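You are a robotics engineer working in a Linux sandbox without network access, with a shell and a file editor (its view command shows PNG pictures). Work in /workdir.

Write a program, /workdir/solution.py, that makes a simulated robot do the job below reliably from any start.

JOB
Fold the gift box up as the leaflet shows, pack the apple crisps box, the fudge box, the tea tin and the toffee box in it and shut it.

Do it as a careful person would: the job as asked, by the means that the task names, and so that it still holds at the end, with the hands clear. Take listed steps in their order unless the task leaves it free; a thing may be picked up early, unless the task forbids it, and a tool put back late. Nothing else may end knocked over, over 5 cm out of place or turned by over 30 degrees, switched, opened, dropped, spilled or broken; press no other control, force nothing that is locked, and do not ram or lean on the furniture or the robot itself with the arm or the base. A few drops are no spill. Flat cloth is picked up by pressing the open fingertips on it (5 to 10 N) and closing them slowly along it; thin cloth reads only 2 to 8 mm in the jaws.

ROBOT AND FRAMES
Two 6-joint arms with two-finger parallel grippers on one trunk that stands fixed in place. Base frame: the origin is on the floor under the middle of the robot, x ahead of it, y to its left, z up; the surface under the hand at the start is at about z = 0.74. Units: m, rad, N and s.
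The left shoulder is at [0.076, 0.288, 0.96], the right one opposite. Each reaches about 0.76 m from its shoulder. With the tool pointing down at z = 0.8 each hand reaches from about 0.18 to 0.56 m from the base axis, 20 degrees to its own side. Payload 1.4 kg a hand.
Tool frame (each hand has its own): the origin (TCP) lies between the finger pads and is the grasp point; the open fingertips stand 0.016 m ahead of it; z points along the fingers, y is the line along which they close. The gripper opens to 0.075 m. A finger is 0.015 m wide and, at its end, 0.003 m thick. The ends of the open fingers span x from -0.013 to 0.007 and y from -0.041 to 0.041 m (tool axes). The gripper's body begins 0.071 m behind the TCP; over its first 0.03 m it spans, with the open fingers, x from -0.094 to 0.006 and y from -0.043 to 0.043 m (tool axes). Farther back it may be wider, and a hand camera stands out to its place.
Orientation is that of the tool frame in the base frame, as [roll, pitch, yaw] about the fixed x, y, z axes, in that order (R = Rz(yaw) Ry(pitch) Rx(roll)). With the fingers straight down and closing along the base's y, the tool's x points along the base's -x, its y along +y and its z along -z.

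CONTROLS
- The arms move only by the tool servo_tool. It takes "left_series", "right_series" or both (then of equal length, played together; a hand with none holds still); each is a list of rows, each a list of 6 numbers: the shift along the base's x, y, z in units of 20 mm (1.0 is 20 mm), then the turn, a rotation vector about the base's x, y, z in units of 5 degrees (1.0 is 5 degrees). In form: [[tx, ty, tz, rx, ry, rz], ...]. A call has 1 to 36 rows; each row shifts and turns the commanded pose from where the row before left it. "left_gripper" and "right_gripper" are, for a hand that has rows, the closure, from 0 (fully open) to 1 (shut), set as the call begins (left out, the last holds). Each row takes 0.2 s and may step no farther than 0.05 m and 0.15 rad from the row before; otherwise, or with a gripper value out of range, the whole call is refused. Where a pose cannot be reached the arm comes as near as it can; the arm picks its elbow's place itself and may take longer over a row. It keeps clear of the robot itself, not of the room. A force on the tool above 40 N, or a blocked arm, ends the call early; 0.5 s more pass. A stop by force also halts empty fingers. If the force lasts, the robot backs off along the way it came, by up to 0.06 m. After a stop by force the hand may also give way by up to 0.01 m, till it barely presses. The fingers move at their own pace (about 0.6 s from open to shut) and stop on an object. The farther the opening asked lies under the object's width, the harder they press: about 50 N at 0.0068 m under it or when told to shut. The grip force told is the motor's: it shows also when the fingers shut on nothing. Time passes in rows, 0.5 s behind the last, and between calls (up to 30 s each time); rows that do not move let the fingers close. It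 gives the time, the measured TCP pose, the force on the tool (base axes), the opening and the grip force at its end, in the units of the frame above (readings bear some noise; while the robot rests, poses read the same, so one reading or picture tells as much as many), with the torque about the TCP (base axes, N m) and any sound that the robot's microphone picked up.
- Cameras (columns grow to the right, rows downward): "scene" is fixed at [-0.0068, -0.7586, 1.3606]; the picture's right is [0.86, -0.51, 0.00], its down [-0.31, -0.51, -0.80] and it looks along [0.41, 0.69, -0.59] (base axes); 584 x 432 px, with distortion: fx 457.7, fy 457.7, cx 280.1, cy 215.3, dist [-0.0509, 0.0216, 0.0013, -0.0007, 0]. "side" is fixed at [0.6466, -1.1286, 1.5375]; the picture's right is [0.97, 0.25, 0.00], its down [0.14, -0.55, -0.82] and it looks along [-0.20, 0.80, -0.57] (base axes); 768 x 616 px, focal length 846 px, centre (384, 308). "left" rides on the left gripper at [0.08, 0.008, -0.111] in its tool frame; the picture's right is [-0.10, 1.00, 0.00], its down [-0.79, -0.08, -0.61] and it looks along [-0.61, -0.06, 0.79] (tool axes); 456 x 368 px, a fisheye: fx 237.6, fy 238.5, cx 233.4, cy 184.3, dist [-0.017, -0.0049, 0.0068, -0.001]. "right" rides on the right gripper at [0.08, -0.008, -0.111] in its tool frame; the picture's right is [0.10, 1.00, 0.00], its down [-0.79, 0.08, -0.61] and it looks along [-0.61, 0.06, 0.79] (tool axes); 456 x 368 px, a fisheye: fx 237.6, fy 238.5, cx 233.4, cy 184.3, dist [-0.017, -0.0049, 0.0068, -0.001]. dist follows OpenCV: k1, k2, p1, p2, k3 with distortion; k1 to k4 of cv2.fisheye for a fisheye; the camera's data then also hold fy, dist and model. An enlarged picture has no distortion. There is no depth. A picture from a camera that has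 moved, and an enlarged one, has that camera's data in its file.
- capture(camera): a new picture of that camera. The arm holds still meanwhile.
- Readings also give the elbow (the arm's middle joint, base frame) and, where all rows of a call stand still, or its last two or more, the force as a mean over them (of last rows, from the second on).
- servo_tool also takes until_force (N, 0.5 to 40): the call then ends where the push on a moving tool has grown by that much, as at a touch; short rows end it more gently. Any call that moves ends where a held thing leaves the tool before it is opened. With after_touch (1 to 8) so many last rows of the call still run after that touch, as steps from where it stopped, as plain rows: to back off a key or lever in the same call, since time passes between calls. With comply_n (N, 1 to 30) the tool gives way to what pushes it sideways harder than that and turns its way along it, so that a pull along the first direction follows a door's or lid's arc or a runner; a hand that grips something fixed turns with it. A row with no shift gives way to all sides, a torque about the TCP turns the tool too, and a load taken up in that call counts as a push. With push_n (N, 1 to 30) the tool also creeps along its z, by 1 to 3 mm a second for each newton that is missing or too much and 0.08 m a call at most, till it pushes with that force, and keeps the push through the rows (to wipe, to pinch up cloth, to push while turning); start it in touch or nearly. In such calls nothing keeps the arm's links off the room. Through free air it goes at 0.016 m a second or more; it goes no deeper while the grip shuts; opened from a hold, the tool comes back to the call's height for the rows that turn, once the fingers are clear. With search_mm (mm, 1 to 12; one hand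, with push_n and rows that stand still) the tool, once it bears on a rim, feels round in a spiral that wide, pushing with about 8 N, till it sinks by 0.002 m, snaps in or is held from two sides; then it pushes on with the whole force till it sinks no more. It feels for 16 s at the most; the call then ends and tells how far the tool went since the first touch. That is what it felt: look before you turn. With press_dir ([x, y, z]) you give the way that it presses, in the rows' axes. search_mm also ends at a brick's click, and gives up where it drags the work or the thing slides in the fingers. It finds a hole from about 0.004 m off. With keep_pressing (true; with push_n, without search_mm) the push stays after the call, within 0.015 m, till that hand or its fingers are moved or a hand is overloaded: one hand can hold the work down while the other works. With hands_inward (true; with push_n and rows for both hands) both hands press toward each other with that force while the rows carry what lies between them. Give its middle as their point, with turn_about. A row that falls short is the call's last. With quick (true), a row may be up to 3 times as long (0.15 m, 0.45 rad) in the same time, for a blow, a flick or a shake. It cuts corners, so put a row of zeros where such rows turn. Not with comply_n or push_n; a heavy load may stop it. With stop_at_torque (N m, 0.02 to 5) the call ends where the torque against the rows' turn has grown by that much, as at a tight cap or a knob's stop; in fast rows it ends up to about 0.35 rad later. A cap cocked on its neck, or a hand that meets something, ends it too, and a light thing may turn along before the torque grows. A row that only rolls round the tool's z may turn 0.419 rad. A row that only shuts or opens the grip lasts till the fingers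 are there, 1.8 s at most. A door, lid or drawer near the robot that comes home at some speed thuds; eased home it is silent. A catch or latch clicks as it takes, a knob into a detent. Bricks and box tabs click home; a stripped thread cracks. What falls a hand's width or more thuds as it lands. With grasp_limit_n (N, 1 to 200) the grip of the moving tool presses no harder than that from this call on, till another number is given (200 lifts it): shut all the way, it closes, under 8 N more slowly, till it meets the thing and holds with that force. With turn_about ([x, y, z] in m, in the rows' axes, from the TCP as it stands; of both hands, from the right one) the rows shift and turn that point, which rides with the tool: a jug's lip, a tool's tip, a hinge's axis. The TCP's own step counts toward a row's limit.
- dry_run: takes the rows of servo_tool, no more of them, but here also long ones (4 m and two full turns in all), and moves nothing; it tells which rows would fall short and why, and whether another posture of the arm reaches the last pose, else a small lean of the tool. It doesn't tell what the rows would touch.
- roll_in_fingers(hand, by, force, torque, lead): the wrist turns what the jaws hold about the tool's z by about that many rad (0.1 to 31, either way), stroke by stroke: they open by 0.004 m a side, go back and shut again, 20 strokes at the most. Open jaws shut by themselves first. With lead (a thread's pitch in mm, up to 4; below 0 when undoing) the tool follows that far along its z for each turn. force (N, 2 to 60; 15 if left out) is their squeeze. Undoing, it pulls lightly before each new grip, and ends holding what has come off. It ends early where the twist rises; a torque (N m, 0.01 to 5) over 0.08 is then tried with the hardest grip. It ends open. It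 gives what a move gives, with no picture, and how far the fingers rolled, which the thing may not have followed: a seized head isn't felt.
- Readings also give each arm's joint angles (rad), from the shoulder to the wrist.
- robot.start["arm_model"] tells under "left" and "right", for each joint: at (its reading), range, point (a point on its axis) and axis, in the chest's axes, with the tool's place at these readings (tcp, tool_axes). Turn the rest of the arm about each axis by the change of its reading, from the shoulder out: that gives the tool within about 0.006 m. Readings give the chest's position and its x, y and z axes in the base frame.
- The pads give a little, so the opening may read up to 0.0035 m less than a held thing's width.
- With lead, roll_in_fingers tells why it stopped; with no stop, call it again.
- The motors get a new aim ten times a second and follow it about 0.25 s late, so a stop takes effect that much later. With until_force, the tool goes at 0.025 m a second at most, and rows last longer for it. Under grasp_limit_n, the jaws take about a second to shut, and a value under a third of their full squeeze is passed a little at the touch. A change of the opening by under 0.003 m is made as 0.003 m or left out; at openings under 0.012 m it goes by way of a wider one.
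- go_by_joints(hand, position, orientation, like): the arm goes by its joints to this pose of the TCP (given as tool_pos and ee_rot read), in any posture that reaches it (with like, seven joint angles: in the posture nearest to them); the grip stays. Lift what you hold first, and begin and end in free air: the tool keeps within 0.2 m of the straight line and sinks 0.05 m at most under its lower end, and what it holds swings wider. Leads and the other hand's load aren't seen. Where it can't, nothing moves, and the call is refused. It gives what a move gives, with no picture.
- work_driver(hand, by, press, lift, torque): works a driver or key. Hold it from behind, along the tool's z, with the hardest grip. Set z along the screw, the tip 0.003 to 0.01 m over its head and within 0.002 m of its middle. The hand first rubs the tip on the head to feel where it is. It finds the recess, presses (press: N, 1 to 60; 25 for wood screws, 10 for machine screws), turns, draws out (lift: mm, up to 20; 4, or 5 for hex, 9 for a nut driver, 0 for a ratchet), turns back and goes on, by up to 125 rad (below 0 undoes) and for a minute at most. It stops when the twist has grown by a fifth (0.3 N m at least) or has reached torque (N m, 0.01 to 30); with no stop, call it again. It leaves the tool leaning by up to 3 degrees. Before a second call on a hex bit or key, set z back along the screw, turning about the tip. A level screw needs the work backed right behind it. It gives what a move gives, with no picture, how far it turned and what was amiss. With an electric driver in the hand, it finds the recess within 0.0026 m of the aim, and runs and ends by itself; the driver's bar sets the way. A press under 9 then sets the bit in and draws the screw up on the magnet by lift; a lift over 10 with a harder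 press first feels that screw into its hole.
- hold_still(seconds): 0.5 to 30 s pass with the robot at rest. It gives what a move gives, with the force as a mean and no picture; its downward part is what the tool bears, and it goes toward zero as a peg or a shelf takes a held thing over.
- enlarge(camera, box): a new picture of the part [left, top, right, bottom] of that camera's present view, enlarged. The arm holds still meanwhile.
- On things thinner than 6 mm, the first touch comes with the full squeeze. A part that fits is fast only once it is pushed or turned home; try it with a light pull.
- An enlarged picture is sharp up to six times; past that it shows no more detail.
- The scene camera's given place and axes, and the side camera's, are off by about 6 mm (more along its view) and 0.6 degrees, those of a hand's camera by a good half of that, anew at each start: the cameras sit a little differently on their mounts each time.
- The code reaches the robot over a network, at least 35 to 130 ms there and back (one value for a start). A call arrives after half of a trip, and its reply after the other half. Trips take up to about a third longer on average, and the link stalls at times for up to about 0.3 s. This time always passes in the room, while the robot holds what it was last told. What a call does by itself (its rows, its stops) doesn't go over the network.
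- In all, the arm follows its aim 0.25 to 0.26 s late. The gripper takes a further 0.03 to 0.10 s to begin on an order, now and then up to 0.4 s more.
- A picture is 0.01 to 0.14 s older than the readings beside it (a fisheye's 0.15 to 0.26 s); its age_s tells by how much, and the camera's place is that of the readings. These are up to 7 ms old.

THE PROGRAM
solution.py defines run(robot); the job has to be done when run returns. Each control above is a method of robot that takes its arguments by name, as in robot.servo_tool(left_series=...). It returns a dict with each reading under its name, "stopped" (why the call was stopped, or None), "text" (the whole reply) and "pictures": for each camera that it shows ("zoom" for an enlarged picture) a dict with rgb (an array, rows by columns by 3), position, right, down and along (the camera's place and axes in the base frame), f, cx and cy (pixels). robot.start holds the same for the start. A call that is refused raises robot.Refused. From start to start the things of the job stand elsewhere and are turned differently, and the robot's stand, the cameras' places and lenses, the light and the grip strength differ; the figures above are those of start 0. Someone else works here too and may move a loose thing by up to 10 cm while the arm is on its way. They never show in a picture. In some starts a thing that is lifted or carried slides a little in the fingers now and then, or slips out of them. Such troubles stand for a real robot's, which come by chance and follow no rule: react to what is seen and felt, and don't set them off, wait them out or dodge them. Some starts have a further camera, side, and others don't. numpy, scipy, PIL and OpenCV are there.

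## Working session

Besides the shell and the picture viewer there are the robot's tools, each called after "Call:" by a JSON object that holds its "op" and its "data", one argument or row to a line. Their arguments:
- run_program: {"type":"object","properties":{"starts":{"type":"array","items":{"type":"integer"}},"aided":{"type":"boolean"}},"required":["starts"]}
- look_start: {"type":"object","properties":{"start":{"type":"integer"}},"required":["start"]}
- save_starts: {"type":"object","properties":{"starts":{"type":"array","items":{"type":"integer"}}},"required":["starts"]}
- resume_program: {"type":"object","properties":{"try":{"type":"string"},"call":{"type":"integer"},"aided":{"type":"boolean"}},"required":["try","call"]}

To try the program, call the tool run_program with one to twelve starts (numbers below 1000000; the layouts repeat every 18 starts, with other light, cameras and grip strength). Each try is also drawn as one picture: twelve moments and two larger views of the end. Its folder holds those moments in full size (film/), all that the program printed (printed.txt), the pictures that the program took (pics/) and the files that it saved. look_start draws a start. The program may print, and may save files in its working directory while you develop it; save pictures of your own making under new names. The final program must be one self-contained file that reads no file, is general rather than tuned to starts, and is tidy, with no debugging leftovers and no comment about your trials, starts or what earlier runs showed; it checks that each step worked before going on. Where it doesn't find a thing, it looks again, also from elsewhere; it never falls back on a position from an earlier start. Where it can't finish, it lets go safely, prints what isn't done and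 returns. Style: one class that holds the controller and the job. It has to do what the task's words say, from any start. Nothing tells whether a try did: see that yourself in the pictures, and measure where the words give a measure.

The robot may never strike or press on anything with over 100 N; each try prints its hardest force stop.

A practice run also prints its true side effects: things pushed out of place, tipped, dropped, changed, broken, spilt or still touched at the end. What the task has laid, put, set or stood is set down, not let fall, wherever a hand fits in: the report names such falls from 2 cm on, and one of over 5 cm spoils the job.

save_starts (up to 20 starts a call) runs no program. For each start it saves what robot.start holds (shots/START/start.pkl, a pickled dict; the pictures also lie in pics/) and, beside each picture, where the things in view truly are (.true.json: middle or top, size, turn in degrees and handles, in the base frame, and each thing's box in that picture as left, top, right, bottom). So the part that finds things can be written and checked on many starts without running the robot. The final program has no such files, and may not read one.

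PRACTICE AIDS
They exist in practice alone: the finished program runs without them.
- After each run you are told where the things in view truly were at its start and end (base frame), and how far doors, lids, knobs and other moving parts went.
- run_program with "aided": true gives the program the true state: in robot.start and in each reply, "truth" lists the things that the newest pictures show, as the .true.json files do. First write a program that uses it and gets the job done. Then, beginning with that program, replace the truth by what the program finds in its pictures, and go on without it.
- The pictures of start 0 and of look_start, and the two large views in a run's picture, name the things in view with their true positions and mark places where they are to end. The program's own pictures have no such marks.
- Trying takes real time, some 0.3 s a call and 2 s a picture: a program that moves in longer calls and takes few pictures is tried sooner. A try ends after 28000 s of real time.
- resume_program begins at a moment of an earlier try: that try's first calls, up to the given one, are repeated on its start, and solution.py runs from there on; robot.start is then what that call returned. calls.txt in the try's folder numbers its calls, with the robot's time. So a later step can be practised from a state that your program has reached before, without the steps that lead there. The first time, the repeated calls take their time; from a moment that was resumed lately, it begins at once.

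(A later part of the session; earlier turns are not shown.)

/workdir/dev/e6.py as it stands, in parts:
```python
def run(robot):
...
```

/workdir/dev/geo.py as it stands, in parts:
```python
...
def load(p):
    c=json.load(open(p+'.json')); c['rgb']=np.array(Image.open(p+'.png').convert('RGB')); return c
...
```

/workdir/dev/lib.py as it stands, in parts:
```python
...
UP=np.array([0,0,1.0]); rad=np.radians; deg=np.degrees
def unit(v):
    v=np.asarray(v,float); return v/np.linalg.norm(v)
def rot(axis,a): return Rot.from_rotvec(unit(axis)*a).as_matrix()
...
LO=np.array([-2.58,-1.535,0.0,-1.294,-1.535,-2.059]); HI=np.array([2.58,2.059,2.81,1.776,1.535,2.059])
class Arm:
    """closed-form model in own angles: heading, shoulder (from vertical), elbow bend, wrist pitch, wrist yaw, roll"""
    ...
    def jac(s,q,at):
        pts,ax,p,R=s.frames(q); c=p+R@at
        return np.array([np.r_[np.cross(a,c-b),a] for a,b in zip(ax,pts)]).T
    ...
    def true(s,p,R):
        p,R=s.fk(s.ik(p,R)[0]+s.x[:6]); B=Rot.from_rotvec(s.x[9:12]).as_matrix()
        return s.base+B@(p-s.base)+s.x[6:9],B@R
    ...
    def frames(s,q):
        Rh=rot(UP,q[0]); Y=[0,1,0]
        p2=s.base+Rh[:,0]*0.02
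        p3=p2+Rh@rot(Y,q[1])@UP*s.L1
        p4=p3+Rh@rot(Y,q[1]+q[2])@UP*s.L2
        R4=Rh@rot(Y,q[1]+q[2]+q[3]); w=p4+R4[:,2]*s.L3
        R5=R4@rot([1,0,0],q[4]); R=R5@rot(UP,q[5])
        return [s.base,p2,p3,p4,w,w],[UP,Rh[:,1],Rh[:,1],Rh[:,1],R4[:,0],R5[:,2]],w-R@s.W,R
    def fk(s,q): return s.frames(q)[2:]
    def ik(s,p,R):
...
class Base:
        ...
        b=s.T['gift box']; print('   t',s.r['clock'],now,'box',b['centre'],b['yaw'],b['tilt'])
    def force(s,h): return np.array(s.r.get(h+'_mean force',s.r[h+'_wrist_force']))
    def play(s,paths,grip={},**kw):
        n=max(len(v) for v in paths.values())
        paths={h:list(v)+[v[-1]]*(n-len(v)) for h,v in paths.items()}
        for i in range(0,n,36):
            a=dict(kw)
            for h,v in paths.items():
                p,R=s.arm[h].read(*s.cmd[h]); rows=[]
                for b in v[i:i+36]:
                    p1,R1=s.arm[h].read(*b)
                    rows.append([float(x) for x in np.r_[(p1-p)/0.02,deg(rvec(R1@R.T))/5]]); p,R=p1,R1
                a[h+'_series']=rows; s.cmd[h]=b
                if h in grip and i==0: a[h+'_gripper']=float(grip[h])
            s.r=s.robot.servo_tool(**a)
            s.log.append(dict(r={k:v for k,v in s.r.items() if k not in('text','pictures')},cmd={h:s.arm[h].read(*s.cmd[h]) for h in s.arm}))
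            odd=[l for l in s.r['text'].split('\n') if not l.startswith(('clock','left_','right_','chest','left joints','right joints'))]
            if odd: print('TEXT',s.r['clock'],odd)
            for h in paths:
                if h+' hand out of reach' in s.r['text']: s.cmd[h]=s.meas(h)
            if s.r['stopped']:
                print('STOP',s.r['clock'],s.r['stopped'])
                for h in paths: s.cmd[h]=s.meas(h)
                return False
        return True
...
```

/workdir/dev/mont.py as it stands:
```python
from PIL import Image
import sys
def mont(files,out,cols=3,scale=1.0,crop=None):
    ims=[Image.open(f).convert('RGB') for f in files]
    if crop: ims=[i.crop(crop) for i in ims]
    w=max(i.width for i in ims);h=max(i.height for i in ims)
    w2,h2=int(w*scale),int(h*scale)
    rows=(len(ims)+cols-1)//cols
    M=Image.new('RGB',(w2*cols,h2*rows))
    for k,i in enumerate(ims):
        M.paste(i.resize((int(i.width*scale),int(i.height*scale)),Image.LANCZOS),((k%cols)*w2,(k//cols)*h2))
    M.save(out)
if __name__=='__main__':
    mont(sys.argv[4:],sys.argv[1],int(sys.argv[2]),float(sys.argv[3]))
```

View /workdir/start0/pics/000_side.png

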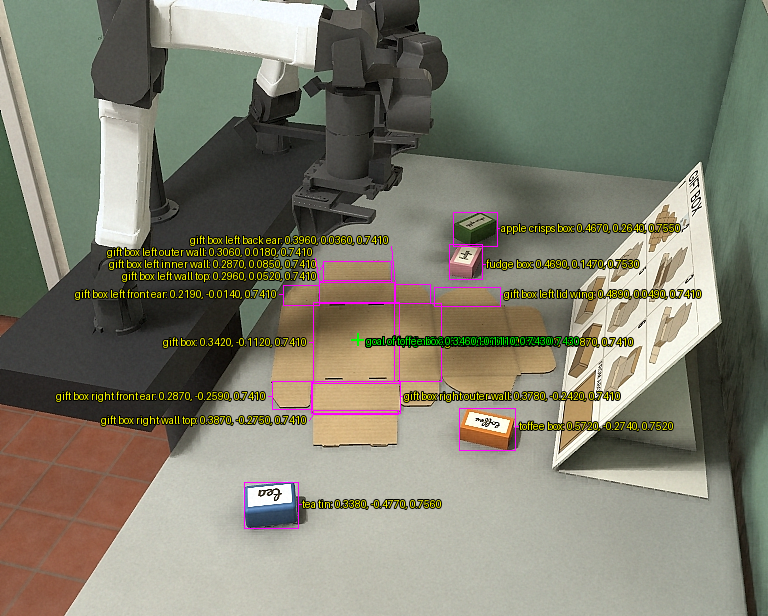

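```bash
cd /workdir; cat > /tmp/gl.py <<'EOF'
import mujoco,time
m=mujoco.MjModel.from_xml_string('<mujoco><worldbody><light pos="0 0 1"/><geom size=".1"/></worldbody></mujoco>');d=mujoco.MjData(m);mujoco.mj_forward(m,d)
r=mujoco.Renderer(m,300,400);t=time.time();r.update_scene(d);print(r.render().shape,time.time()-t)
EOF
for g in egl osmesa; do MUJOCO_GL=$g python3 /tmp/gl.py 2>&1 | tail -1; done; cat dev/geo.py; sed -n 1,60p dev/cal0.py; head -c 1500 runs/011_start0/printed.txt; python3 -c "
import json;d=json.load(open('shots/0/pics/000_side.true.json'));print(json.dumps(d)[:2500])"
```

```text
AttributeError: 'NoneType' object has no attribute 'eglQueryString'
AttributeError: 'NoneType' object has no attribute 'glGetError'
import numpy as np, json, cv2
from PIL import Image
def load(p):
    c=json.load(open(p+'.json')); c['rgb']=np.array(Image.open(p+'.png').convert('RGB')); return c
def project(c,P):
    P=np.asarray(P,float)
    d=P-np.array(c['position'])
    x=d@np.array(c['right']);y=d@np.array(c['down']);z=d@np.array(c['along'])
    m=c.get('model');f=c['f'];fy=c.get('fy',f)
    if m=='fisheye':
        r=np.hypot(x,y)+1e-12;t=np.arctan2(r,z);k=c['dist'];t2=t*t
        td=t*(1+t2*(k[0]+t2*(k[1]+t2*(k[2]+t2*k[3]))))
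        a=x/r*td;b=y/r*td
    else:
        a=x/z;b=y/z
        if m=='radial':
            k1,k2,p1,p2,k3=c['dist'];r2=a*a+b*b;s=1+r2*(k1+r2*(k2+r2*k3))
            a,b=a*s+2*p1*a*b+p2*(r2+2*a*a),b*s+p1*(r2+2*b*b)+2*p2*a*b
    return np.stack([c['cx']+f*a,c['cy']+fy*b],-1)
def rectify(c,o,yaw,z,ur=(-0.15,0.33),vr=(-0.26,0.26),res=0.0004):
    u=np.arange(ur[0],ur[1],res);v=np.arange(vr[1],vr[0],-res)
    U,V=np.meshgrid(u,v)
    P=np.stack([o[0]+U*np.cos(yaw)-V*np.sin(yaw),o[1]+U*np.sin(yaw)+V*np.cos(yaw),0*U+z],-1)
    q=project(c,P).astype(np.float32)
    return cv2.remap(c['rgb'],q[...,0]-0.5,q[...,1]-0.5,cv2.INTER_CUBIC)
import sys,pickle; sys.path.insert(0,'/workdir/dev')
from lib import *
from geo import project
from scipy.optimize import least_squares
from scipy.ndimage import map_coordinates
from PIL import Image
half=[(-123.5,10),(-123.5,100),(-121.5,100.5),(-120,133),(-105.5,156.5),(-68,156.5),(-65,153),(-62.5,156),(-62.5,166.3),(-58,166.5),(-55.7,233.5),(-44,233.5),(-42,237),(-22,237),(-20,233.5),(20,233.5),(22,237),(42,237),(44,233.5),(55.7,233.5),(58,166.5),(62.5,166.3),(62.5,156),(65,153),(68,156.5),(105.5,156.5),(120,133),(121.5,100.5),(124.7,100),(125,92.5),(127,92.5),(130,104),(138,118),(155,133),(178,146),(218,146),(235.5,92.5),(243,92.5),(244,87),(280,87),(294,81),(300,67),(300,0)]
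OUT=np.array(half+[(u,-v) for u,v in half[::-1][1:]])/1000
def samples(poly,step=0.004):
    P=[];D=[]
    for a,b in zip(poly[:-1],poly[1:]):
        L=np.linalg.norm(b-a)
        if L<0.012: continue
        for t in np.arange(0.003,L-0.002,step): P.append(a+(b-a)*t/L);D.append((b-a)/L)
    return np.array(P),np.array(D)
SP,SD=samples(OUT)
def toworld(p,o,yaw,z): return np.c_[o[0]+p[:,0]*np.cos(yaw)-p[:,1]*np.sin(yaw),o[1]+p[:,0]*np.sin(yaw)+p[:,1]*np.cos(yaw),np.zeros(len(p))+z]
def moved(c,x):
    R=Rot.from_rotvec(x[3:]).as_matrix(); d=dict(c)
    d['position']=c['position']+x[:3]
    for k in('right','down','along'): d[k]=R@c[k]
    return d
def brown(rgb):
    f=cv2.GaussianBlur(rgb.astype(np.float32),(0,0),0.7)+8
    return np.log(f[...,0]/f[...,2]),f.mean(2)
def fit(c,o,yaw):
    B,G=brown(c['rgb']); x=np.zeros(6)
    N=np.c_[-SD[:,1],SD[:,0]]
    for rng in (22,12,6,3,3):
        cc=moved(c,x)
        n3=toworld(N,(0,0),yaw,0); P=toworld(SP,o,yaw,0.743)
        P[:,2]=np.where(np.einsum('ij,ij->i',cc['position']-P,n3)>0,0.740,0.743)
        q=project(cc,P); t=project(cc,P+toworld(SD,(0,0),yaw,0)*0.001)-q; t/=np.linalg.norm(t,axis=1)[:,None]
        n=np.c_[-t[:,1],t[:,0]]; n*=np.sign(np.einsum('ij,ij->i',project(cc,P+n3*0.001)-q,n))[:,None]
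        s=np.arange(-rng-2,rng+2.01,0.5); X=q[:,None]+n[:,None]*s[None,:,None]
        b=map_coordinates(B,[X[...,1]-.5,X[...,0]-.5],order=1,cval=np.nan); g=map_coordinates(G,[X[...,1]-.5,X[...,0]-.5],order=1,cval=np.nan)
        sc=(b[:,:-8]-b[:,8:])*0.3+(b[:,2:-6]-b[:,6:-2]); sc[~(g[:,8:]>75)]=0; sc=np.nan_to_num(sc)
        k=sc.argmax(1); ok=(sc.max(1)>0.2)&(k>0)&(k<sc.shape[1]-1)&(np.hypot(q[:,0]-c['cx'],q[:,1]-c['cy'])<235)
        i=np.arange(len(k)); k=np.clip(k,1,sc.shape[1]-2); a0,a1,a2=sc[i,k-1],sc[i,k],sc[i,k+1]
        off=s[4:-4][k]+0.25*(a0-a2)/(a0-2*a1+a2-1e-9)
        tg=(q+n*off[:,None])[ok]; P=P[ok]; n=n[ok]
        f=lambda x:np.r_[np.einsum('ij,ij->i',project(moved(c,x),P)-tg,n),x[:3]/0.03,x[3:]/0.1]
        r=least_squares(f,x,loss='cauchy',f_scale=max(0.5,rng/6)); x=r.x
    e=r.fun[:-6]
    return x,np.median(np.abs(e)),len(e),(P,tg,n,e)
if __name__=='__main__':
    D=pickle.load(open(sys.argv[1],'rb')); o=(float(sys.argv[2]),float(sys.argv[3])); yaw=rad(float(sys.argv[4])); ims=[]
    for d in D:
        c=d['pic']; x,e,n,obs=fit(c,o,yaw); h=d['h']; p=np.array(d['r'][h+'_tool_pos'])
        R=Rot.from_rotvec(x[3:]).as_matrix(); dp=c['position']+x[:3]+R@(p-c['position'])-p
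        d['x']=x; d['obs']=obs; d['e']=e; d['n']=n
        print(h[0],np.round(dp*1000,1),np.round(deg(x[3:]),1),round(e,2),n,'sag',np.round((p-d['cmd'][0])*1000,1))
        im=c['rgb'].copy()
        for cc,col in((c,(255,0,0)),(moved(c,x),(0,255,0))):
            for q in project(cc,toworld(SP,o,yaw,0.743)): cv2.circle(im,(int(q[0]),int(q[1])),0,col,-1)
        ims.append(im)
    pickle.dump(D,open(sys.argv[1].replace('cal.pkl','fit.pkl'),'wb'))
    Image.fromarray(np.vstack([np.hstack(ims[i:i+3]) for i in(0,3,24)])).save('/workdir/pics/m.png')
in r cmd [  84.2 -128.8   -4.2] is [  86.2 -156.1   -0.5] F [-0.3 -4.9  0.3]
up r cmd [  85.1 -108.8   41.8] is [  87.  -131.2   47.5] F [-0.1 -4.4  3.2]
   t 15.6 {'right back ear': 57.1} box [0.342, -0.112, 0.741] -74.0 0
   t 17.6 {'right back ear': 25.7} box [0.342, -0.112, 0.741] -74.0 0
top r cmd [  87.  -102.5   45. ] is [  85.6 -106.3   41.9] F [ 1.5 -0.7 -1. ]
   t 24.7 {'right back ear': 84.6} box [0.342, -0.112, 0.741] -74.0 0
   t 27.2 {'right back ear': 44.1} box [0.342, -0.112, 0.741] -74.0 0
top r cmd [ 87.  -83.   39.4] is [ 86.  -88.6  41.4] F [-0.5 -1.1  0. ]
   t 35.2 {'right back ear': 108.6} box [0.342, -0.112, 0.741] -74.0 0
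   t 38.4 {'right back ear': 57.6} box [0.342, -0.112, 0.741] -74.0 0
top r cmd [ 86.8 -70.7  32.3] is [ 86.3 -75.3  36.8] F [-1.3 -1.1  0.8]
   t 46.9 {'right back ear': 126.9} box [0.342, -0.112, 0.741] -74.0 0
   t 50.2 {'right back ear': 68.8} box [0.342, -0.112, 0.741] -74.0 0
top r cmd [ 86.6 -62.1  21.3] is [ 87.5 -65.3  26.8] F [-0.2 -0.8  1.1]
   t 59.2 {'right back ear': 145.3} box [0.342, -0.112, 0.741] -74.0 0
   t 62.9 {'right back ear': 80.4} box [0.342, -0.112, 0.741] -74.0 0
   t 83.6 {'right back ear': 80.4} box [0.342, -0.112, 0.741] -74.0 0
{"time_s": 0.0, "things": [{"name": "gift box", "centre": [0.342, -0.112, 0.741], "size": [0.206, 0.123, 0.003], "yaw": -74.0, "tilt": 0, "foot_top_z": [0.74, 0.743], "box": [313, 302, 399, 383]}, {"name": "apple crisps box", "centre": [0.467, 0.264, 0.755], "size": [0.07, 0.044, 0.03], "yaw": 56.0, "tilt": 0, "foot_top_z": [0.74, 0.77], "box": [453, 212, 497, 246]}, {"name": "gift box inside", "top": [0.346, -0.111, 0.743], "size": [0.162, 0.096], "yaw": -74.0}, {"name": "fudge box", "centre": [0.469, 0.147, 0.753], "size": [0.068, 0.042, 0.026], "yaw": 85.0, "tilt": 0, "foot_top_z": [0.74, 0.766], "box": [449, 244, 482, 279]}, {"name": "tea tin", "centre": [0.338, -0.477, 0.756], "size": [0.062, 0.044, 0.032], "yaw": -158.0, "tilt": 0, "foot_top_z": [0.74, 0.772], "box": [244, 482, 298, 528]}, {"name": "toffee box", "centre": [0.572, -0.274, 0.752], "size": [0.066, 0.04, 0.024], "yaw": 176.0, "tilt": 0, "foot_top_z": [0.74, 0.764], "box": [459, 408, 515, 450]}, {"name": "gift box left wall top", "centre": [0.296, 0.052, 0.741], "moves": "turns", "axis": [0.96, 0.27, 0.0], "pivot": [0.297, 0.048, 0.741], "now": 0.0, "shut_open": [90.0, 0.0], "box": [323, 280, 391, 282]}, {"name": "gift box left inner wall", "centre":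 [0.287, 0.085, 0.741], "handles": [[0.281, 0.107, 0.741]], "moves": "turns", "axis": [0.96, 0.27, 0.0], "pivot": [0.295, 0.055, 0.741], "now": 0.0, "shut_open": [90.0, 0.0], "box": [323, 261, 391, 280]}, {"name": "gift box left outer wall", "centre": [0.306, 0.018, 0.741], "moves": "turns", "axis": [0.96, 0.27, 0.0], "pivot": [0.314, -0.012, 0.741], "now": 0.0, "shut_open": [90.0, 0.0], "box": [319, 282, 394, 303]}, {"name": "gift box left back ear", "centre": [0.396, 0.036, 0.741], "handles": [[0.386, 0.056, 0.741]], "moves": "turns", "axis": [0.96, 0.27, 0.0], "pivot": [0.405, 0.01, 0.741], "now": 0.0, "shut_open": [90.0, 0.0], "box": [395, 284, 430, 303]}, {"name": "gift box left front ear", "centre": [0.219, -0.014, 0.741], "handles": [[0.217, 0.009, 0.741]], "moves": "turns", "axis": [0.96, 0.27, 0.0], "pivot": [0.225, -0.041, 0.741], "now": -0.0, "shut_open": [90.0, 0.0], "box": [283, 285, 319, 305]}, {"name": "gift box right front ear", "centre": [0.287, -0.259, 0.741], "handles": [[0.297, -0.279, 0.741]], "moves": "turns", "axis": [-0.96, -0.27, 0.0], "pivot": [0.278, -0.233, 0.741], "now": -0.0, "shut_open": [90.0, 0.0], "box": [272, 381, 312, 409]}, {"name": "gift box right outer wall", "centre": [0.378, -0.242, 0.741], "moves": "tu
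```

```bash
cd /workdir; cat > dev/sim.py <<'EOF'
"""Own rough MuJoCo model of the cell, with the same call interface as the robot (development only)."""
import numpy as np, mujoco, cv2, copy
from scipy.spatial import ConvexHull
from scipy.spatial.transform import Rotation as Rot
from lib import Arm, rot, rvec, UP, rad, deg, unit, LO, HI
def S(v): return ' '.join('%.6f'%x for x in np.ravel(v))
def cyl(a,b,r,n=10):
    a=np.array(a,float);b=np.array(b,float);z=unit(b-a);x=unit(np.cross(z,[0.3,0.5,0.81]));y=np.cross(z,x)
    return [p+r*(x*np.cos(t)+y*np.sin(t)) for p in(a,b) for t in np.arange(n)*2*np.pi/n]
def blk(x,y,z): return [(a,b,c) for a in x for b in y for c in z]
def sym(p): return p+[(u,-v) for u,v in p[::-1]]
def panels():
    P={'base':(None,(0,0),None,sym([(-61.5,103),(61.5,103)])),
     'front wall':('base',(-61.5,0),(0,1,0),sym([(-63,100),(-123.5,100)])),
     'back wall':('base',(61.5,0),(0,-1,0),sym([(63,100),(124.7,100)])),
     'lid':('back wall',(124.7,0),(0,-1,0),sym([(126,92.5),(244.1,92.5)])),
     'lid flap':('lid',(244.1,0),(0,-1,0),sym([(245.5,87),(280,87),(294,81),(300,67)]))}
    for n,g in(('left',1),('right',-1)):
        m=lambda p,k=1:[(u*k,v*g) for u,v in p]; ax=(g,0,0)
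        ear=[(65,101),(121.5,101),(120,133),(105.5,156.5),(68,156.5),(65,153)]
        P[n+' back ear']=('back wall',(93,100*g),ax,m(ear)); P[n+' front ear']=('front wall',(-93,100*g),ax,m(ear,-1))
        P[n+' outer wall']=('base',(0,103*g),ax,m([(-62.5,104.5),(62.5,104.5),(62.5,166.3),(-62.5,166.3)]))
        P[n+' wall top']=(n+' outer wall',(0,166.3*g),ax,m([(-58,166.8),(58,166.8),(58,172.6),(-58,172.6)]))
        P[n+' inner wall']=(n+' wall top',(0,173.1*g),ax,m([(-58,173.1),(58,173.1),(55.7,233.5),(-55.7,233.5)]))
        P[n+' lid wing']=('lid',(180,92.5*g),ax,m([(127,93),(130,104),(138,118),(155,133),(178,146),(218,146),(235.5,93)]))
    return P
ITEMS={'apple crisps box':((70,44,30),(.2,.5,.1)),'fudge box':((68,42,26),(.9,.6,.7)),'tea tin':((62,44,32),(.2,.3,.7)),'toffee box':((66,40,24),(.9,.5,.1))}
class Refused(Exception): pass
class Sim:
    Refused=Refused
    def __init__(s,box=(0.342,-0.112,15.6),items=((.467,.264,56),(.469,.147,85),(.338,-.477,-158),(.572,-.274,176)),k=1.45,keep=0.6,y0=12,err=None,mu=1.0,lat=None):
        s.keep=keep;s.y0=rad(y0);s.meshes=[];s.arm={h:Arm(h) for h in('left','right')}; s.err=err or {}
        def G(pts,col,extra=''):
            s.meshes.append(np.array(pts,float)/1000); return f'<geom type="mesh" mesh="m{len(s.meshes)-1}" rgba="{S(col)} 1" {extra}/>'
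        X='';A='';E=''
        for h,a in s.arm.items():
            D=(.3,.3,.33) if h=='left' else (.42,.33,.3);W=(.9,.9,.9);c='contype="%d" conaffinity="%d"'%((2,5) if h=='left' else (4,3))
            def B(i,pos,ax,m,arm,dm,fr): return f'<body name="{h}{i}" pos="{S(pos)}" gravcomp="1"><inertial pos="0 0 .08" mass="{m}" diaginertia=".002 .002 .001"/><joint name="{h}{i}" axis="{ax}" armature="{arm}" damping="{dm}" frictionloss="{fr}"/>'
            t=lambda p:np.array(p,float)+[44.4,0,166]
            X+=B(0,a.base+np.array(s.err.get(h,(0,0,0)))/1000,'0 0 1',.3,.03,5,.3)+B(1,(.02,0,0),'0 1 0',1,.03,5,.3)+G(cyl((0,0,0),(0,0,264),35),W,c)
            X+=B(2,(0,0,.264),'0 1 0',.8,.03,5,.3)+G(cyl((-50,0,15),(0,0,252),32),W,c)+B(3,(0,0,.2523),'0 1 0',.4,.004,.8,.05)+G(cyl((0,-35,0),(0,35,0),32),D,c)
            X+=G(cyl((-28,0,74),(-90,0,74),30),D,c)+G(blk((-90,0),(-25,25),(0,60)),D,c)+B(4,(0,0,.074),'1 0 0',.3,.004,.8,.05)+B(5,(0,0,0),'0 0 1',.5,.004,.6,.05)
            X+=G(t(cyl((-44,0,-89),(-44,0,-190),30)),D,c)+G(t(blk((-94,6),(-43,43),(-89,-69))),D,c)+G(t(blk((62,102),(-26,26),(-140,-100))),D,c)+G(t(blk((-20,70),(-10,10),(-135,-120))),D,c)
            for g in(1,-1):
                X+=f'<body name="{h}f{g}" gravcomp="1"><inertial pos="0.04 0 .14" mass=".05" diaginertia="1e-5 1e-5 1e-5"/><joint name="{h}f{g}" type="slide" axis="0 {g} 0" range="0 0.0375" armature=".3" damping="60" solreflimit="0.003 1"/>'
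                sec=[(16,-7,2.7),(-14,-33,7.5),(-35,-52,15),(-57,-95,24.5),(-67,-95,24.5)]
                for p,q in zip(sec[:-1],sec[1:]):
                    X+=G(t([(x,y*g,z) for z,x0,th in(p,q) for x in(x0,7) for y in(0,th)]),np.array(D)*.6,c+f' friction="{mu} 0.005 0.0001" priority="1" condim="4"')
                X+='</body>'
            X+='</body>'*6
            for i in range(6): A+=f'<position joint="{h}{i}" kp="{Arm.K[i]}"/>'
            A+=f'<position name="{h}g" joint="{h}f1" kp="29000" forcerange="-100 100"/>'; E+=f'<joint joint1="{h}f1" joint2="{h}f-1" solref="0.003 1"/>'
        s.P=panels()
        def body(n):
            par,hp,ax,poly=s.P[n]; poly=np.array(poly,float)
            col=np.array([.75,.58,.36])*(1 if 'ear' not in n and 'wing' not in n and 'inner' not in n else .85)
            if par is None: x=f'<body name="{n}" pos="{box[0]} {box[1]} 0.7415" euler="0 0 {box[2]}"><freejoint name="box"/>'
            else:
                w=np.ptp(poly[:,0 if ax[0] else 1])/1000; kk=k*w
                x=f'<body name="{n}" pos="{S(np.r_[np.subtract(hp,s.P[par][1]),0]/1000)}"><joint name="{n}" axis="{S(ax)}" stiffness="{kk}" damping="{kk*0.04}" armature="0.00002"/>'
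            x+=G([(u-hp[0],v-hp[1],z) for u,v in poly for z in(-1.5,1.5)],col,'density="170" friction="0.5 0.002 0.0001"')
            return x+''.join(body(c) for c in s.P if s.P[c][0]==n)+'</body>'
        X+=body('base')
        for (n,(sz,col)),p in zip(ITEMS.items(),items):
            X+=f'<body name="{n}" pos="{p[0]} {p[1]} {0.74+sz[2]/2000}" euler="0 0 {p[2]}"><freejoint name="{n}"/>'+G(blk(*[(-a/2,a/2) for a in sz]),col,'mass="0.06" friction="0.5"')+'</body>'
        X+='<geom name="table" type="box" pos="0.6 0 0.72" size="0.5 0.9 0.02" rgba=".7 .7 .68 1" friction="0.5"/>'
        X+='<body name="plate">'+G(blk((-100,168),(-430,430),(810,830)),(.15,.15,.17))+'</body>'
        X+=f'<body name="leaflet" pos="{box[0]} {box[1]} 0.74" euler="0 0 {box[2]}">'+G([(320+d+e,v,d*1.28) for d in(0,180) for e in(0,3) for v in(-210,210)],(.9,.9,.85))+'</body>'
        M=''.join(f'<mesh name="m{i}" vertex="{S(v)}"/>' for i,v in enumerate(s.meshes))
        xml=f'<mujoco><option timestep="0.001" integrator="implicitfast" cone="elliptic" impratio="5"/><default><geom solref="0.004 1" solimp="0.95 0.99 0.001"/></default><asset>{M}</asset><worldbody>{X}</worldbody><equality>{E}</equality><actuator>{A}</actuator></mujoco>'
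        s.m=m=mujoco.MjModel.from_xml_string(xml); s.d=d=mujoco.MjData(m)
        s.q={h:[m.joint(f'{h}{i}').qposadr[0] for i in range(6)] for h in s.arm}; s.u={'left':0,'right':7}
        s.J=[n for n in s.P if n!='base']; s.ja=np.array([m.joint(n).qposadr[0] for n in s.J]); s.hi=np.zeros(len(s.J)); s.lo=np.zeros(len(s.J))
        s.cmd={}; s.locked=set(); s.hits={}; s.frames=[]; s.film=None; s.nextf=0; s.view=dict(az=-60,el=35,size=0.5); s.verbose=True
        for h,p in(('left',(.3221,.0779,.9559)),('right',(.3253,-.2236,1.0066))):
            s.cmd[h]=(np.array(p),np.diag([-1.,1,-1])); q=s.arm[h].ik(*s.cmd[h])[0]; d.qpos[s.q[h]]=q; d.ctrl[s.u[h]:s.u[h]+7]=[*q,.0375]
            for g in(1,-1): d.joint(f'{h}f{g}').qpos=.0375
        s.gap={h:.0375 for h in s.arm}; mujoco.mj_forward(m,d); s.start=s.read(); s.hull=None
    def state(s): return copy.deepcopy(dict(d=s.d,spring=s.m.qpos_spring.copy(),fr=s.m.actuator_forcerange.copy(),**{k:getattr(s,k) for k in('cmd','locked','hi','lo','gap')}))
    def restore(s,st):
        st=copy.deepcopy(st); s.m.qpos_spring[:]=st.pop('spring'); s.m.actuator_forcerange[:]=st.pop('fr'); s.__dict__.update(st); mujoco.mj_forward(s.m,s.d); s.start=s.read(); s.nextf=s.d.time
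    def angles(s): return {n:round(float(deg(a)),1) for n,a in zip(s.J,s.d.qpos[s.ja])}
    def sets(s): return {n:round(float(deg(a)),1) for n,a in zip(s.J,s.m.qpos_spring[s.ja])}
    def truth(s):
        out=[dict(name='gift box '+n,now=a) for n,a in s.angles().items()]
        for n,b in [('gift box','base')]+[(n,n) for n in ITEMS]:
            R=s.d.body(b).xmat.reshape(3,3); out.append(dict(name=n,centre=np.round(s.d.body(b).xpos,4).tolist(),yaw=round(deg(np.arctan2(R[1,0],R[0,0]))-(90 if b=='base' else 0),1),tilt=round(deg(np.arccos(min(1,R[2,2]))),1)))
        return out
    def read(s,stopped=None):
        r=dict(clock=round(s.d.time,2),stopped=stopped,text='',pictures={},truth=s.truth())
        for h,a in s.arm.items():
            q=s.d.qpos[s.q[h]]; p,R=a.fk(q); tau=Arm.K*(s.d.ctrl[s.u[h]:s.u[h]+6]-q); w=-np.linalg.solve(a.jac(q,np.zeros(3)).T,tau)
            r.update({h+'_tool_pos':p,h+'_ee_rot':Rot.from_matrix(R).as_euler('xyz'),h+'_wrist_force':w[:3],h+'_torque':w[3:],h+'_opening':2*s.d.joint(h+'f1').qpos[0],h+'_grip_force':max(0,-s.d.actuator_force[s.u[h]+6]/2)})
        return r
    def tick(s):
        m,d=s.m,s.d
        for h in s.arm: i=s.u[h]+6; d.ctrl[i]+=np.clip(s.gap[h]-d.ctrl[i],-.00125,.00125)
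        mujoco.mj_step(m,d,20)
        a=d.qpos[s.ja]; st=m.qpos_spring[s.ja]; yl=s.y0+(1/s.keep-1)*np.abs(st)
        m.qpos_spring[s.ja]=st+s.keep*(np.maximum(0,a-st-yl)+np.minimum(0,a-st+yl))
        for n,g in(('left',1),('right',-1)):
            b=d.body(n+' inner wall'); p=b.xpos+b.xmat.reshape(3,3)@[0,g*.0604,0]; B=d.body('base'); l=B.xmat.reshape(3,3).T@(p-B.xpos)
            if n not in s.locked and l[2]<.006 and .094<l[1]*g<.1:
                s.locked.add(n); s.verbose and print('  [sim] latch',n,round(d.time,1))
            for j in(' outer wall',' wall top',' inner wall'):
                J=m.joint(n+j); d.qfrc_applied[J.dofadr[0]]=0
                if n in s.locked: m.qpos_spring[J.qposadr[0]]=np.pi/2
                m.jnt_stiffness[J.id]=6 if n in s.locked else m.dof_damping[J.dofadr[0]]/0.04
        f=np.zeros(6)
        for i,c in enumerate(d.contact):
            nm=sorted(m.body(m.geom_bodyid[g]).name for g in c.geom); arm=[n[:-1] in('left','right') for n in nm]; fing=[n.startswith(('leftf','rightf')) for n in nm]
            if any(arm) or all(fing) or 'plate' in nm or 'leaflet' in nm or (any(n in ITEMS for n in nm) and 'world' not in nm and 'base' not in nm and not any(fing)):
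                mujoco.mj_contactForce(m,d,i,f); k=tuple(nm); o=s.hits.get(k,(round(d.time,1),0)); s.hits[k]=(o[0],round(max(o[1],f[0]),1))
        if s.film and d.time>=s.nextf: s.nextf=d.time+s.film; s.shot()
    def servo_tool(s,left_series=None,right_series=None,left_gripper=None,right_gripper=None,grasp_limit_n=None,quick=False,**kw):
        rows={h:v for h,v in(('left',left_series),('right',right_series)) if v is not None}; Q={}
        for h,g in(('left',left_gripper),('right',right_gripper)):
            if g is not None: s.gap[h]=.0375*(1-g)-(0.004 if g>=1 else 0)
        for h,v in rows.items():
            if grasp_limit_n: f=min(100,2*grasp_limit_n); s.m.actuator_forcerange[s.u[h]+6]=[-f,100]
            assert 1<=len(v)<=36; p,R=s.cmd[h]; Q[h]=[s.arm[h].ik(p,R)[0]]
            for r in v:
                r=np.array(r); dp=r[:3]*.02; dr=rad(r[3:]*5)
                if np.linalg.norm(dp)>.05*(1+2*quick) or np.linalg.norm(dr)>.15*(1+2*quick): raise Refused(f'row too long {h} {r}')
                for _ in range(2):
                    p=p+dp/2; R=Rot.from_rotvec(dr/2).as_matrix()@R; q,mg=s.arm[h].ik(p,R); Q[h].append(q)
                    if mg<0: s.hits[('limit',h)]=(round(s.d.time,1),np.round(q,2).tolist())
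            s.cmd[h]=(p,R); n=len(Q[h])
        for k in range(1,(n-1)*5+1+25):
            for h in rows:
                t=min(k/5,n-1); i=min(int(t),n-2); s.d.ctrl[s.u[h]:s.u[h]+6]=Q[h][i]+(Q[h][i+1]-Q[h][i])*(t-i)
            s.tick()
        return s.read()
    def hold_still(s,seconds):
        for _ in range(int(seconds*50)): s.tick()
        return s.read()
    def shot(s,**kw): s.frames.append(s.render(**{**s.view,**kw}))
    def render(s,az=-60,el=35,size=0.5,at=(0,0,.05),W=400,H=320):
        m,d=s.m,s.d
        if s.hull is None:
            s.hull=[]
            for g in range(m.ngeom):
                i=m.geom_dataid[g]; v=m.mesh_vert[m.mesh_vertadr[i]:][:m.mesh_vertnum[i]] if i>=0 else np.array(blk(*[(-a,a) for a in m.geom_size[g]]))
                h=ConvexHull(v); s.hull.append((v,h.simplices,h.equations[:,:3]))
        B=d.body('base'); Rb=B.xmat.reshape(3,3); Rb=rot(UP,np.arctan2(Rb[1,0],Rb[0,0])); c=B.xpos+Rb@at
        e=Rb@[np.cos(rad(az))*np.cos(rad(el)),np.sin(rad(az))*np.cos(rad(el)),np.sin(rad(el))]; r=unit(np.cross(UP,e)); C=np.array([r,np.cross(r,e),e]); sc=W/size
        im=np.full((H,W,3),255,np.uint8); Z=np.full((H,W),-1e9); ID=np.zeros((H,W),np.int32)
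        for g,(v,T,N) in enumerate(s.hull):
            R=C@d.geom_xmat[g].reshape(3,3); p=(v@R.T+C@(d.geom_xpos[g]-c))*sc+[W/2,H/2,0]; n=N@R.T
            for t,nn in zip(T,n):
                if nn[2]<0.01: continue
                q=p[t]; x0,y0=np.maximum(0,q[:,:2].min(0).astype(int)); x1,y1=np.minimum([W,H],q[:,:2].max(0).astype(int)+2)
                if x1<=x0 or y1<=y0: continue
                mk=np.zeros((y1-y0,x1-x0),np.uint8); cv2.fillConvexPoly(mk,np.int32((q[:,:2]-[x0,y0])*16),1,shift=4)
                yy,xx=np.ogrid[y0:y1,x0:x1]; z=np.clip(q[0,2]-(nn[0]*(xx-q[0,0])+nn[1]*(yy-q[0,1]))/nn[2],q[:,2].min(),q[:,2].max()); k=(mk>0)&(z>Z[y0:y1,x0:x1])
                Z[y0:y1,x0:x1][k]=z[k]; ID[y0:y1,x0:x1][k]=m.geom_bodyid[g]; im[y0:y1,x0:x1][k]=np.clip(255*m.geom_rgba[g,:3]*(0.55+0.55*max(0,nn@[-.3,-.6,.74])),0,255)
        edge=(ID!=np.roll(ID,1,0))|(ID!=np.roll(ID,1,1)); im[edge]=im[edge]//2
        cv2.putText(im,'%.1f'%d.time,(3,14),0,0.5,(255,0,0),1); return im
    def save(s,cols=4,out='/workdir/pics/m.png'):
        F=s.frames+[s.frames[0]*0]*(-len(s.frames)%cols); cv2.imwrite(out,np.vstack([np.hstack(F[i:i+cols]) for i in range(0,len(F),cols)])[...,::-1])
    def capture(s,camera): return dict(s.read(),pictures={camera:dict(rgb=np.zeros((10,10,3)),position=np.zeros(3),along=np.ones(3),right=np.ones(3),down=np.ones(3),f=1,cx=5,cy=5)})
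    def enlarge(s,camera,box): s.shot(); return s.capture('zoom')
EOF
cat > /tmp/t.py <<'EOF'
import sys,time; sys.path.insert(0,'/workdir/dev')
from sim import *
import lib; from lib import *
CAL0={}
exec(open('/workdir/dev/e6.py').read())
r=Sim(); t=time.time(); run(r); print(time.time()-t,r.hits); r.frames=r.frames[:8]; r.save()
EOF
cd /tmp; python3 t.py
```

```text
TEXT 1.7 ['']
TEXT 5.4 ['']
TEXT 7.3 ['']
TEXT 9.4 ['']
TEXT 11.1 ['']
in r cmd [  84.2 -128.8   -4.2] is [  87.3 -157.9    0.1] F [ 0.4 -5.1  1. ]
TEXT 15.0 ['']
up r cmd [  85.1 -108.8   41.8] is [  87.8 -128.2   50.6] F [ 0.1 -3.3  3.1]
   t 15.0 {'right back ear': 59.2} box [0.3424, -0.1113, 0.7416] -74.0 0.1
TEXT 16.9 ['']
   t 16.9 {'right back ear': 28.1} box [0.3424, -0.1113, 0.7416] -74.0 0.1
TEXT 22.2 ['']
TEXT 23.5 ['']
top r cmd [  87.  -104.5   45. ] is [  88.5 -111.4   47.4] F [ 0.5 -1.2  0.8]
   t 23.5 {'right back ear': 79.4} box [0.3425, -0.1111, 0.7416] -74.0 0.1
TEXT 25.8 ['']
   t 25.8 {'right back ear': 40.2} box [0.3426, -0.1111, 0.7416] -73.9 0.1
TEXT 30.9 ['']
TEXT 32.4 ['']
TEXT 33.7 ['']
top r cmd [ 87.  -83.   39.4] is [ 88.2 -90.9  44.2] F [ 0.  -1.3  1.7]
   t 33.7 {'right back ear': 103.2} box [0.3429, -0.1106, 0.7416] -73.7 0.1
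TEXT 36.4 ['']
   t 36.4 {'right back ear': 54.6} box [0.3429, -0.1105, 0.7416] -73.7 0.1
TEXT 41.1 ['']
TEXT 43.4 ['']
TEXT 44.7 ['']
top r cmd [ 86.8 -70.7  32.3] is [ 87.7 -77.3  38.2] F [-0.3 -1.   2.2]
   t 44.7 {'right back ear': 122.1} box [0.3432, -0.1101, 0.7416] -73.5 0.1
TEXT 47.8 ['']
   t 47.8 {'right back ear': 66.0} box [0.3433, -0.1099, 0.7416] -73.4 0.1
TEXT 51.9 ['']
TEXT 55.0 ['']
TEXT 56.3 ['']
top r cmd [ 86.6 -62.1  21.3] is [ 87.3 -66.5  27.9] F [-0.4 -0.7  2.5]
   t 56.3 {'right back ear': 142.0} box [0.3436, -0.1095, 0.7416] -73.2 0.1
TEXT 59.8 ['']
   t 59.8 {'right back ear': 78.0} box [0.3437, -0.1093, 0.7416] -73.1 0.1
   t 79.8 {'right back ear': 78.0} box [0.3438, -0.1088, 0.7416] -73.0 0.1
15.702963829040527 {}
```

View /workdir/pics/m.png

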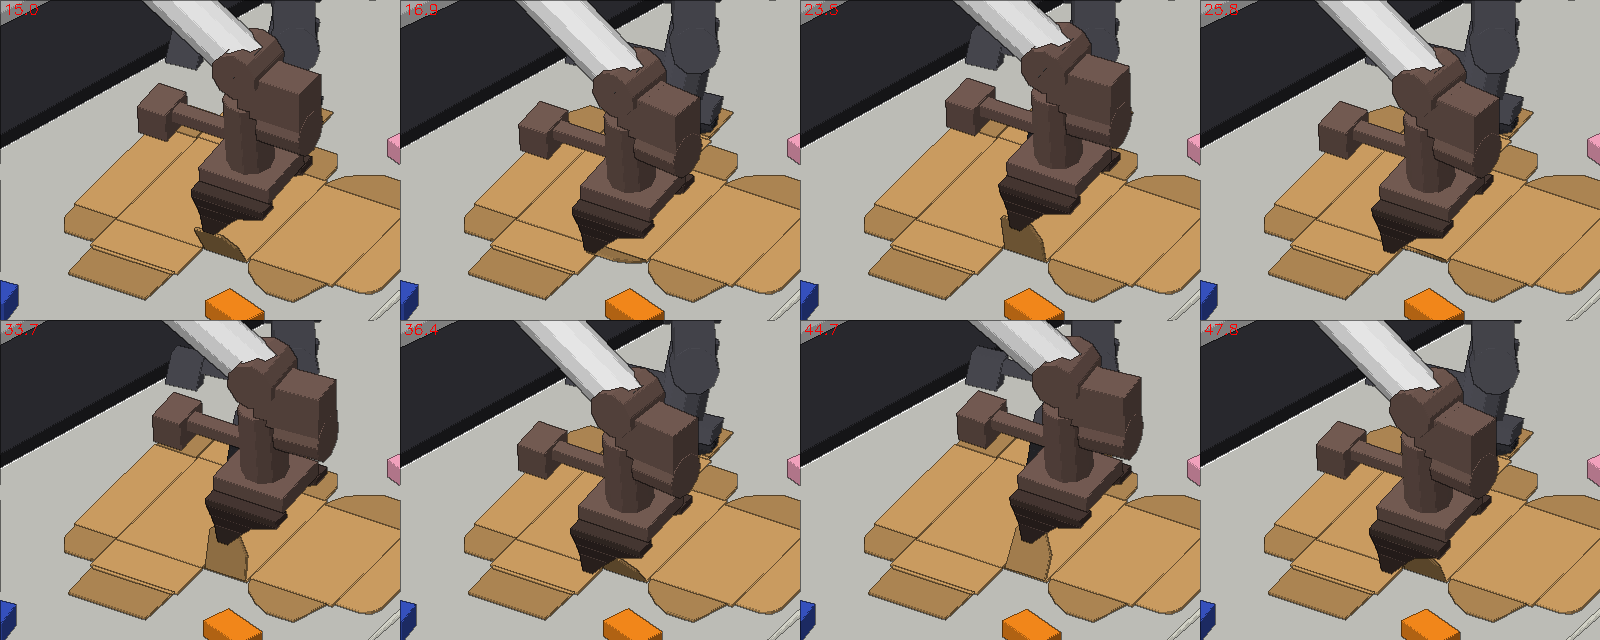

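```bash
cd /workdir; sed -i "s/if not l.startswith(('clock'/if l and not l.startswith(('clock'/" dev/lib.py
python3 dev/mont.py pics/m2.png 2 1 start0/pics/000_scene.png start0/pics/000_right.png
```

```text
(no output)
```

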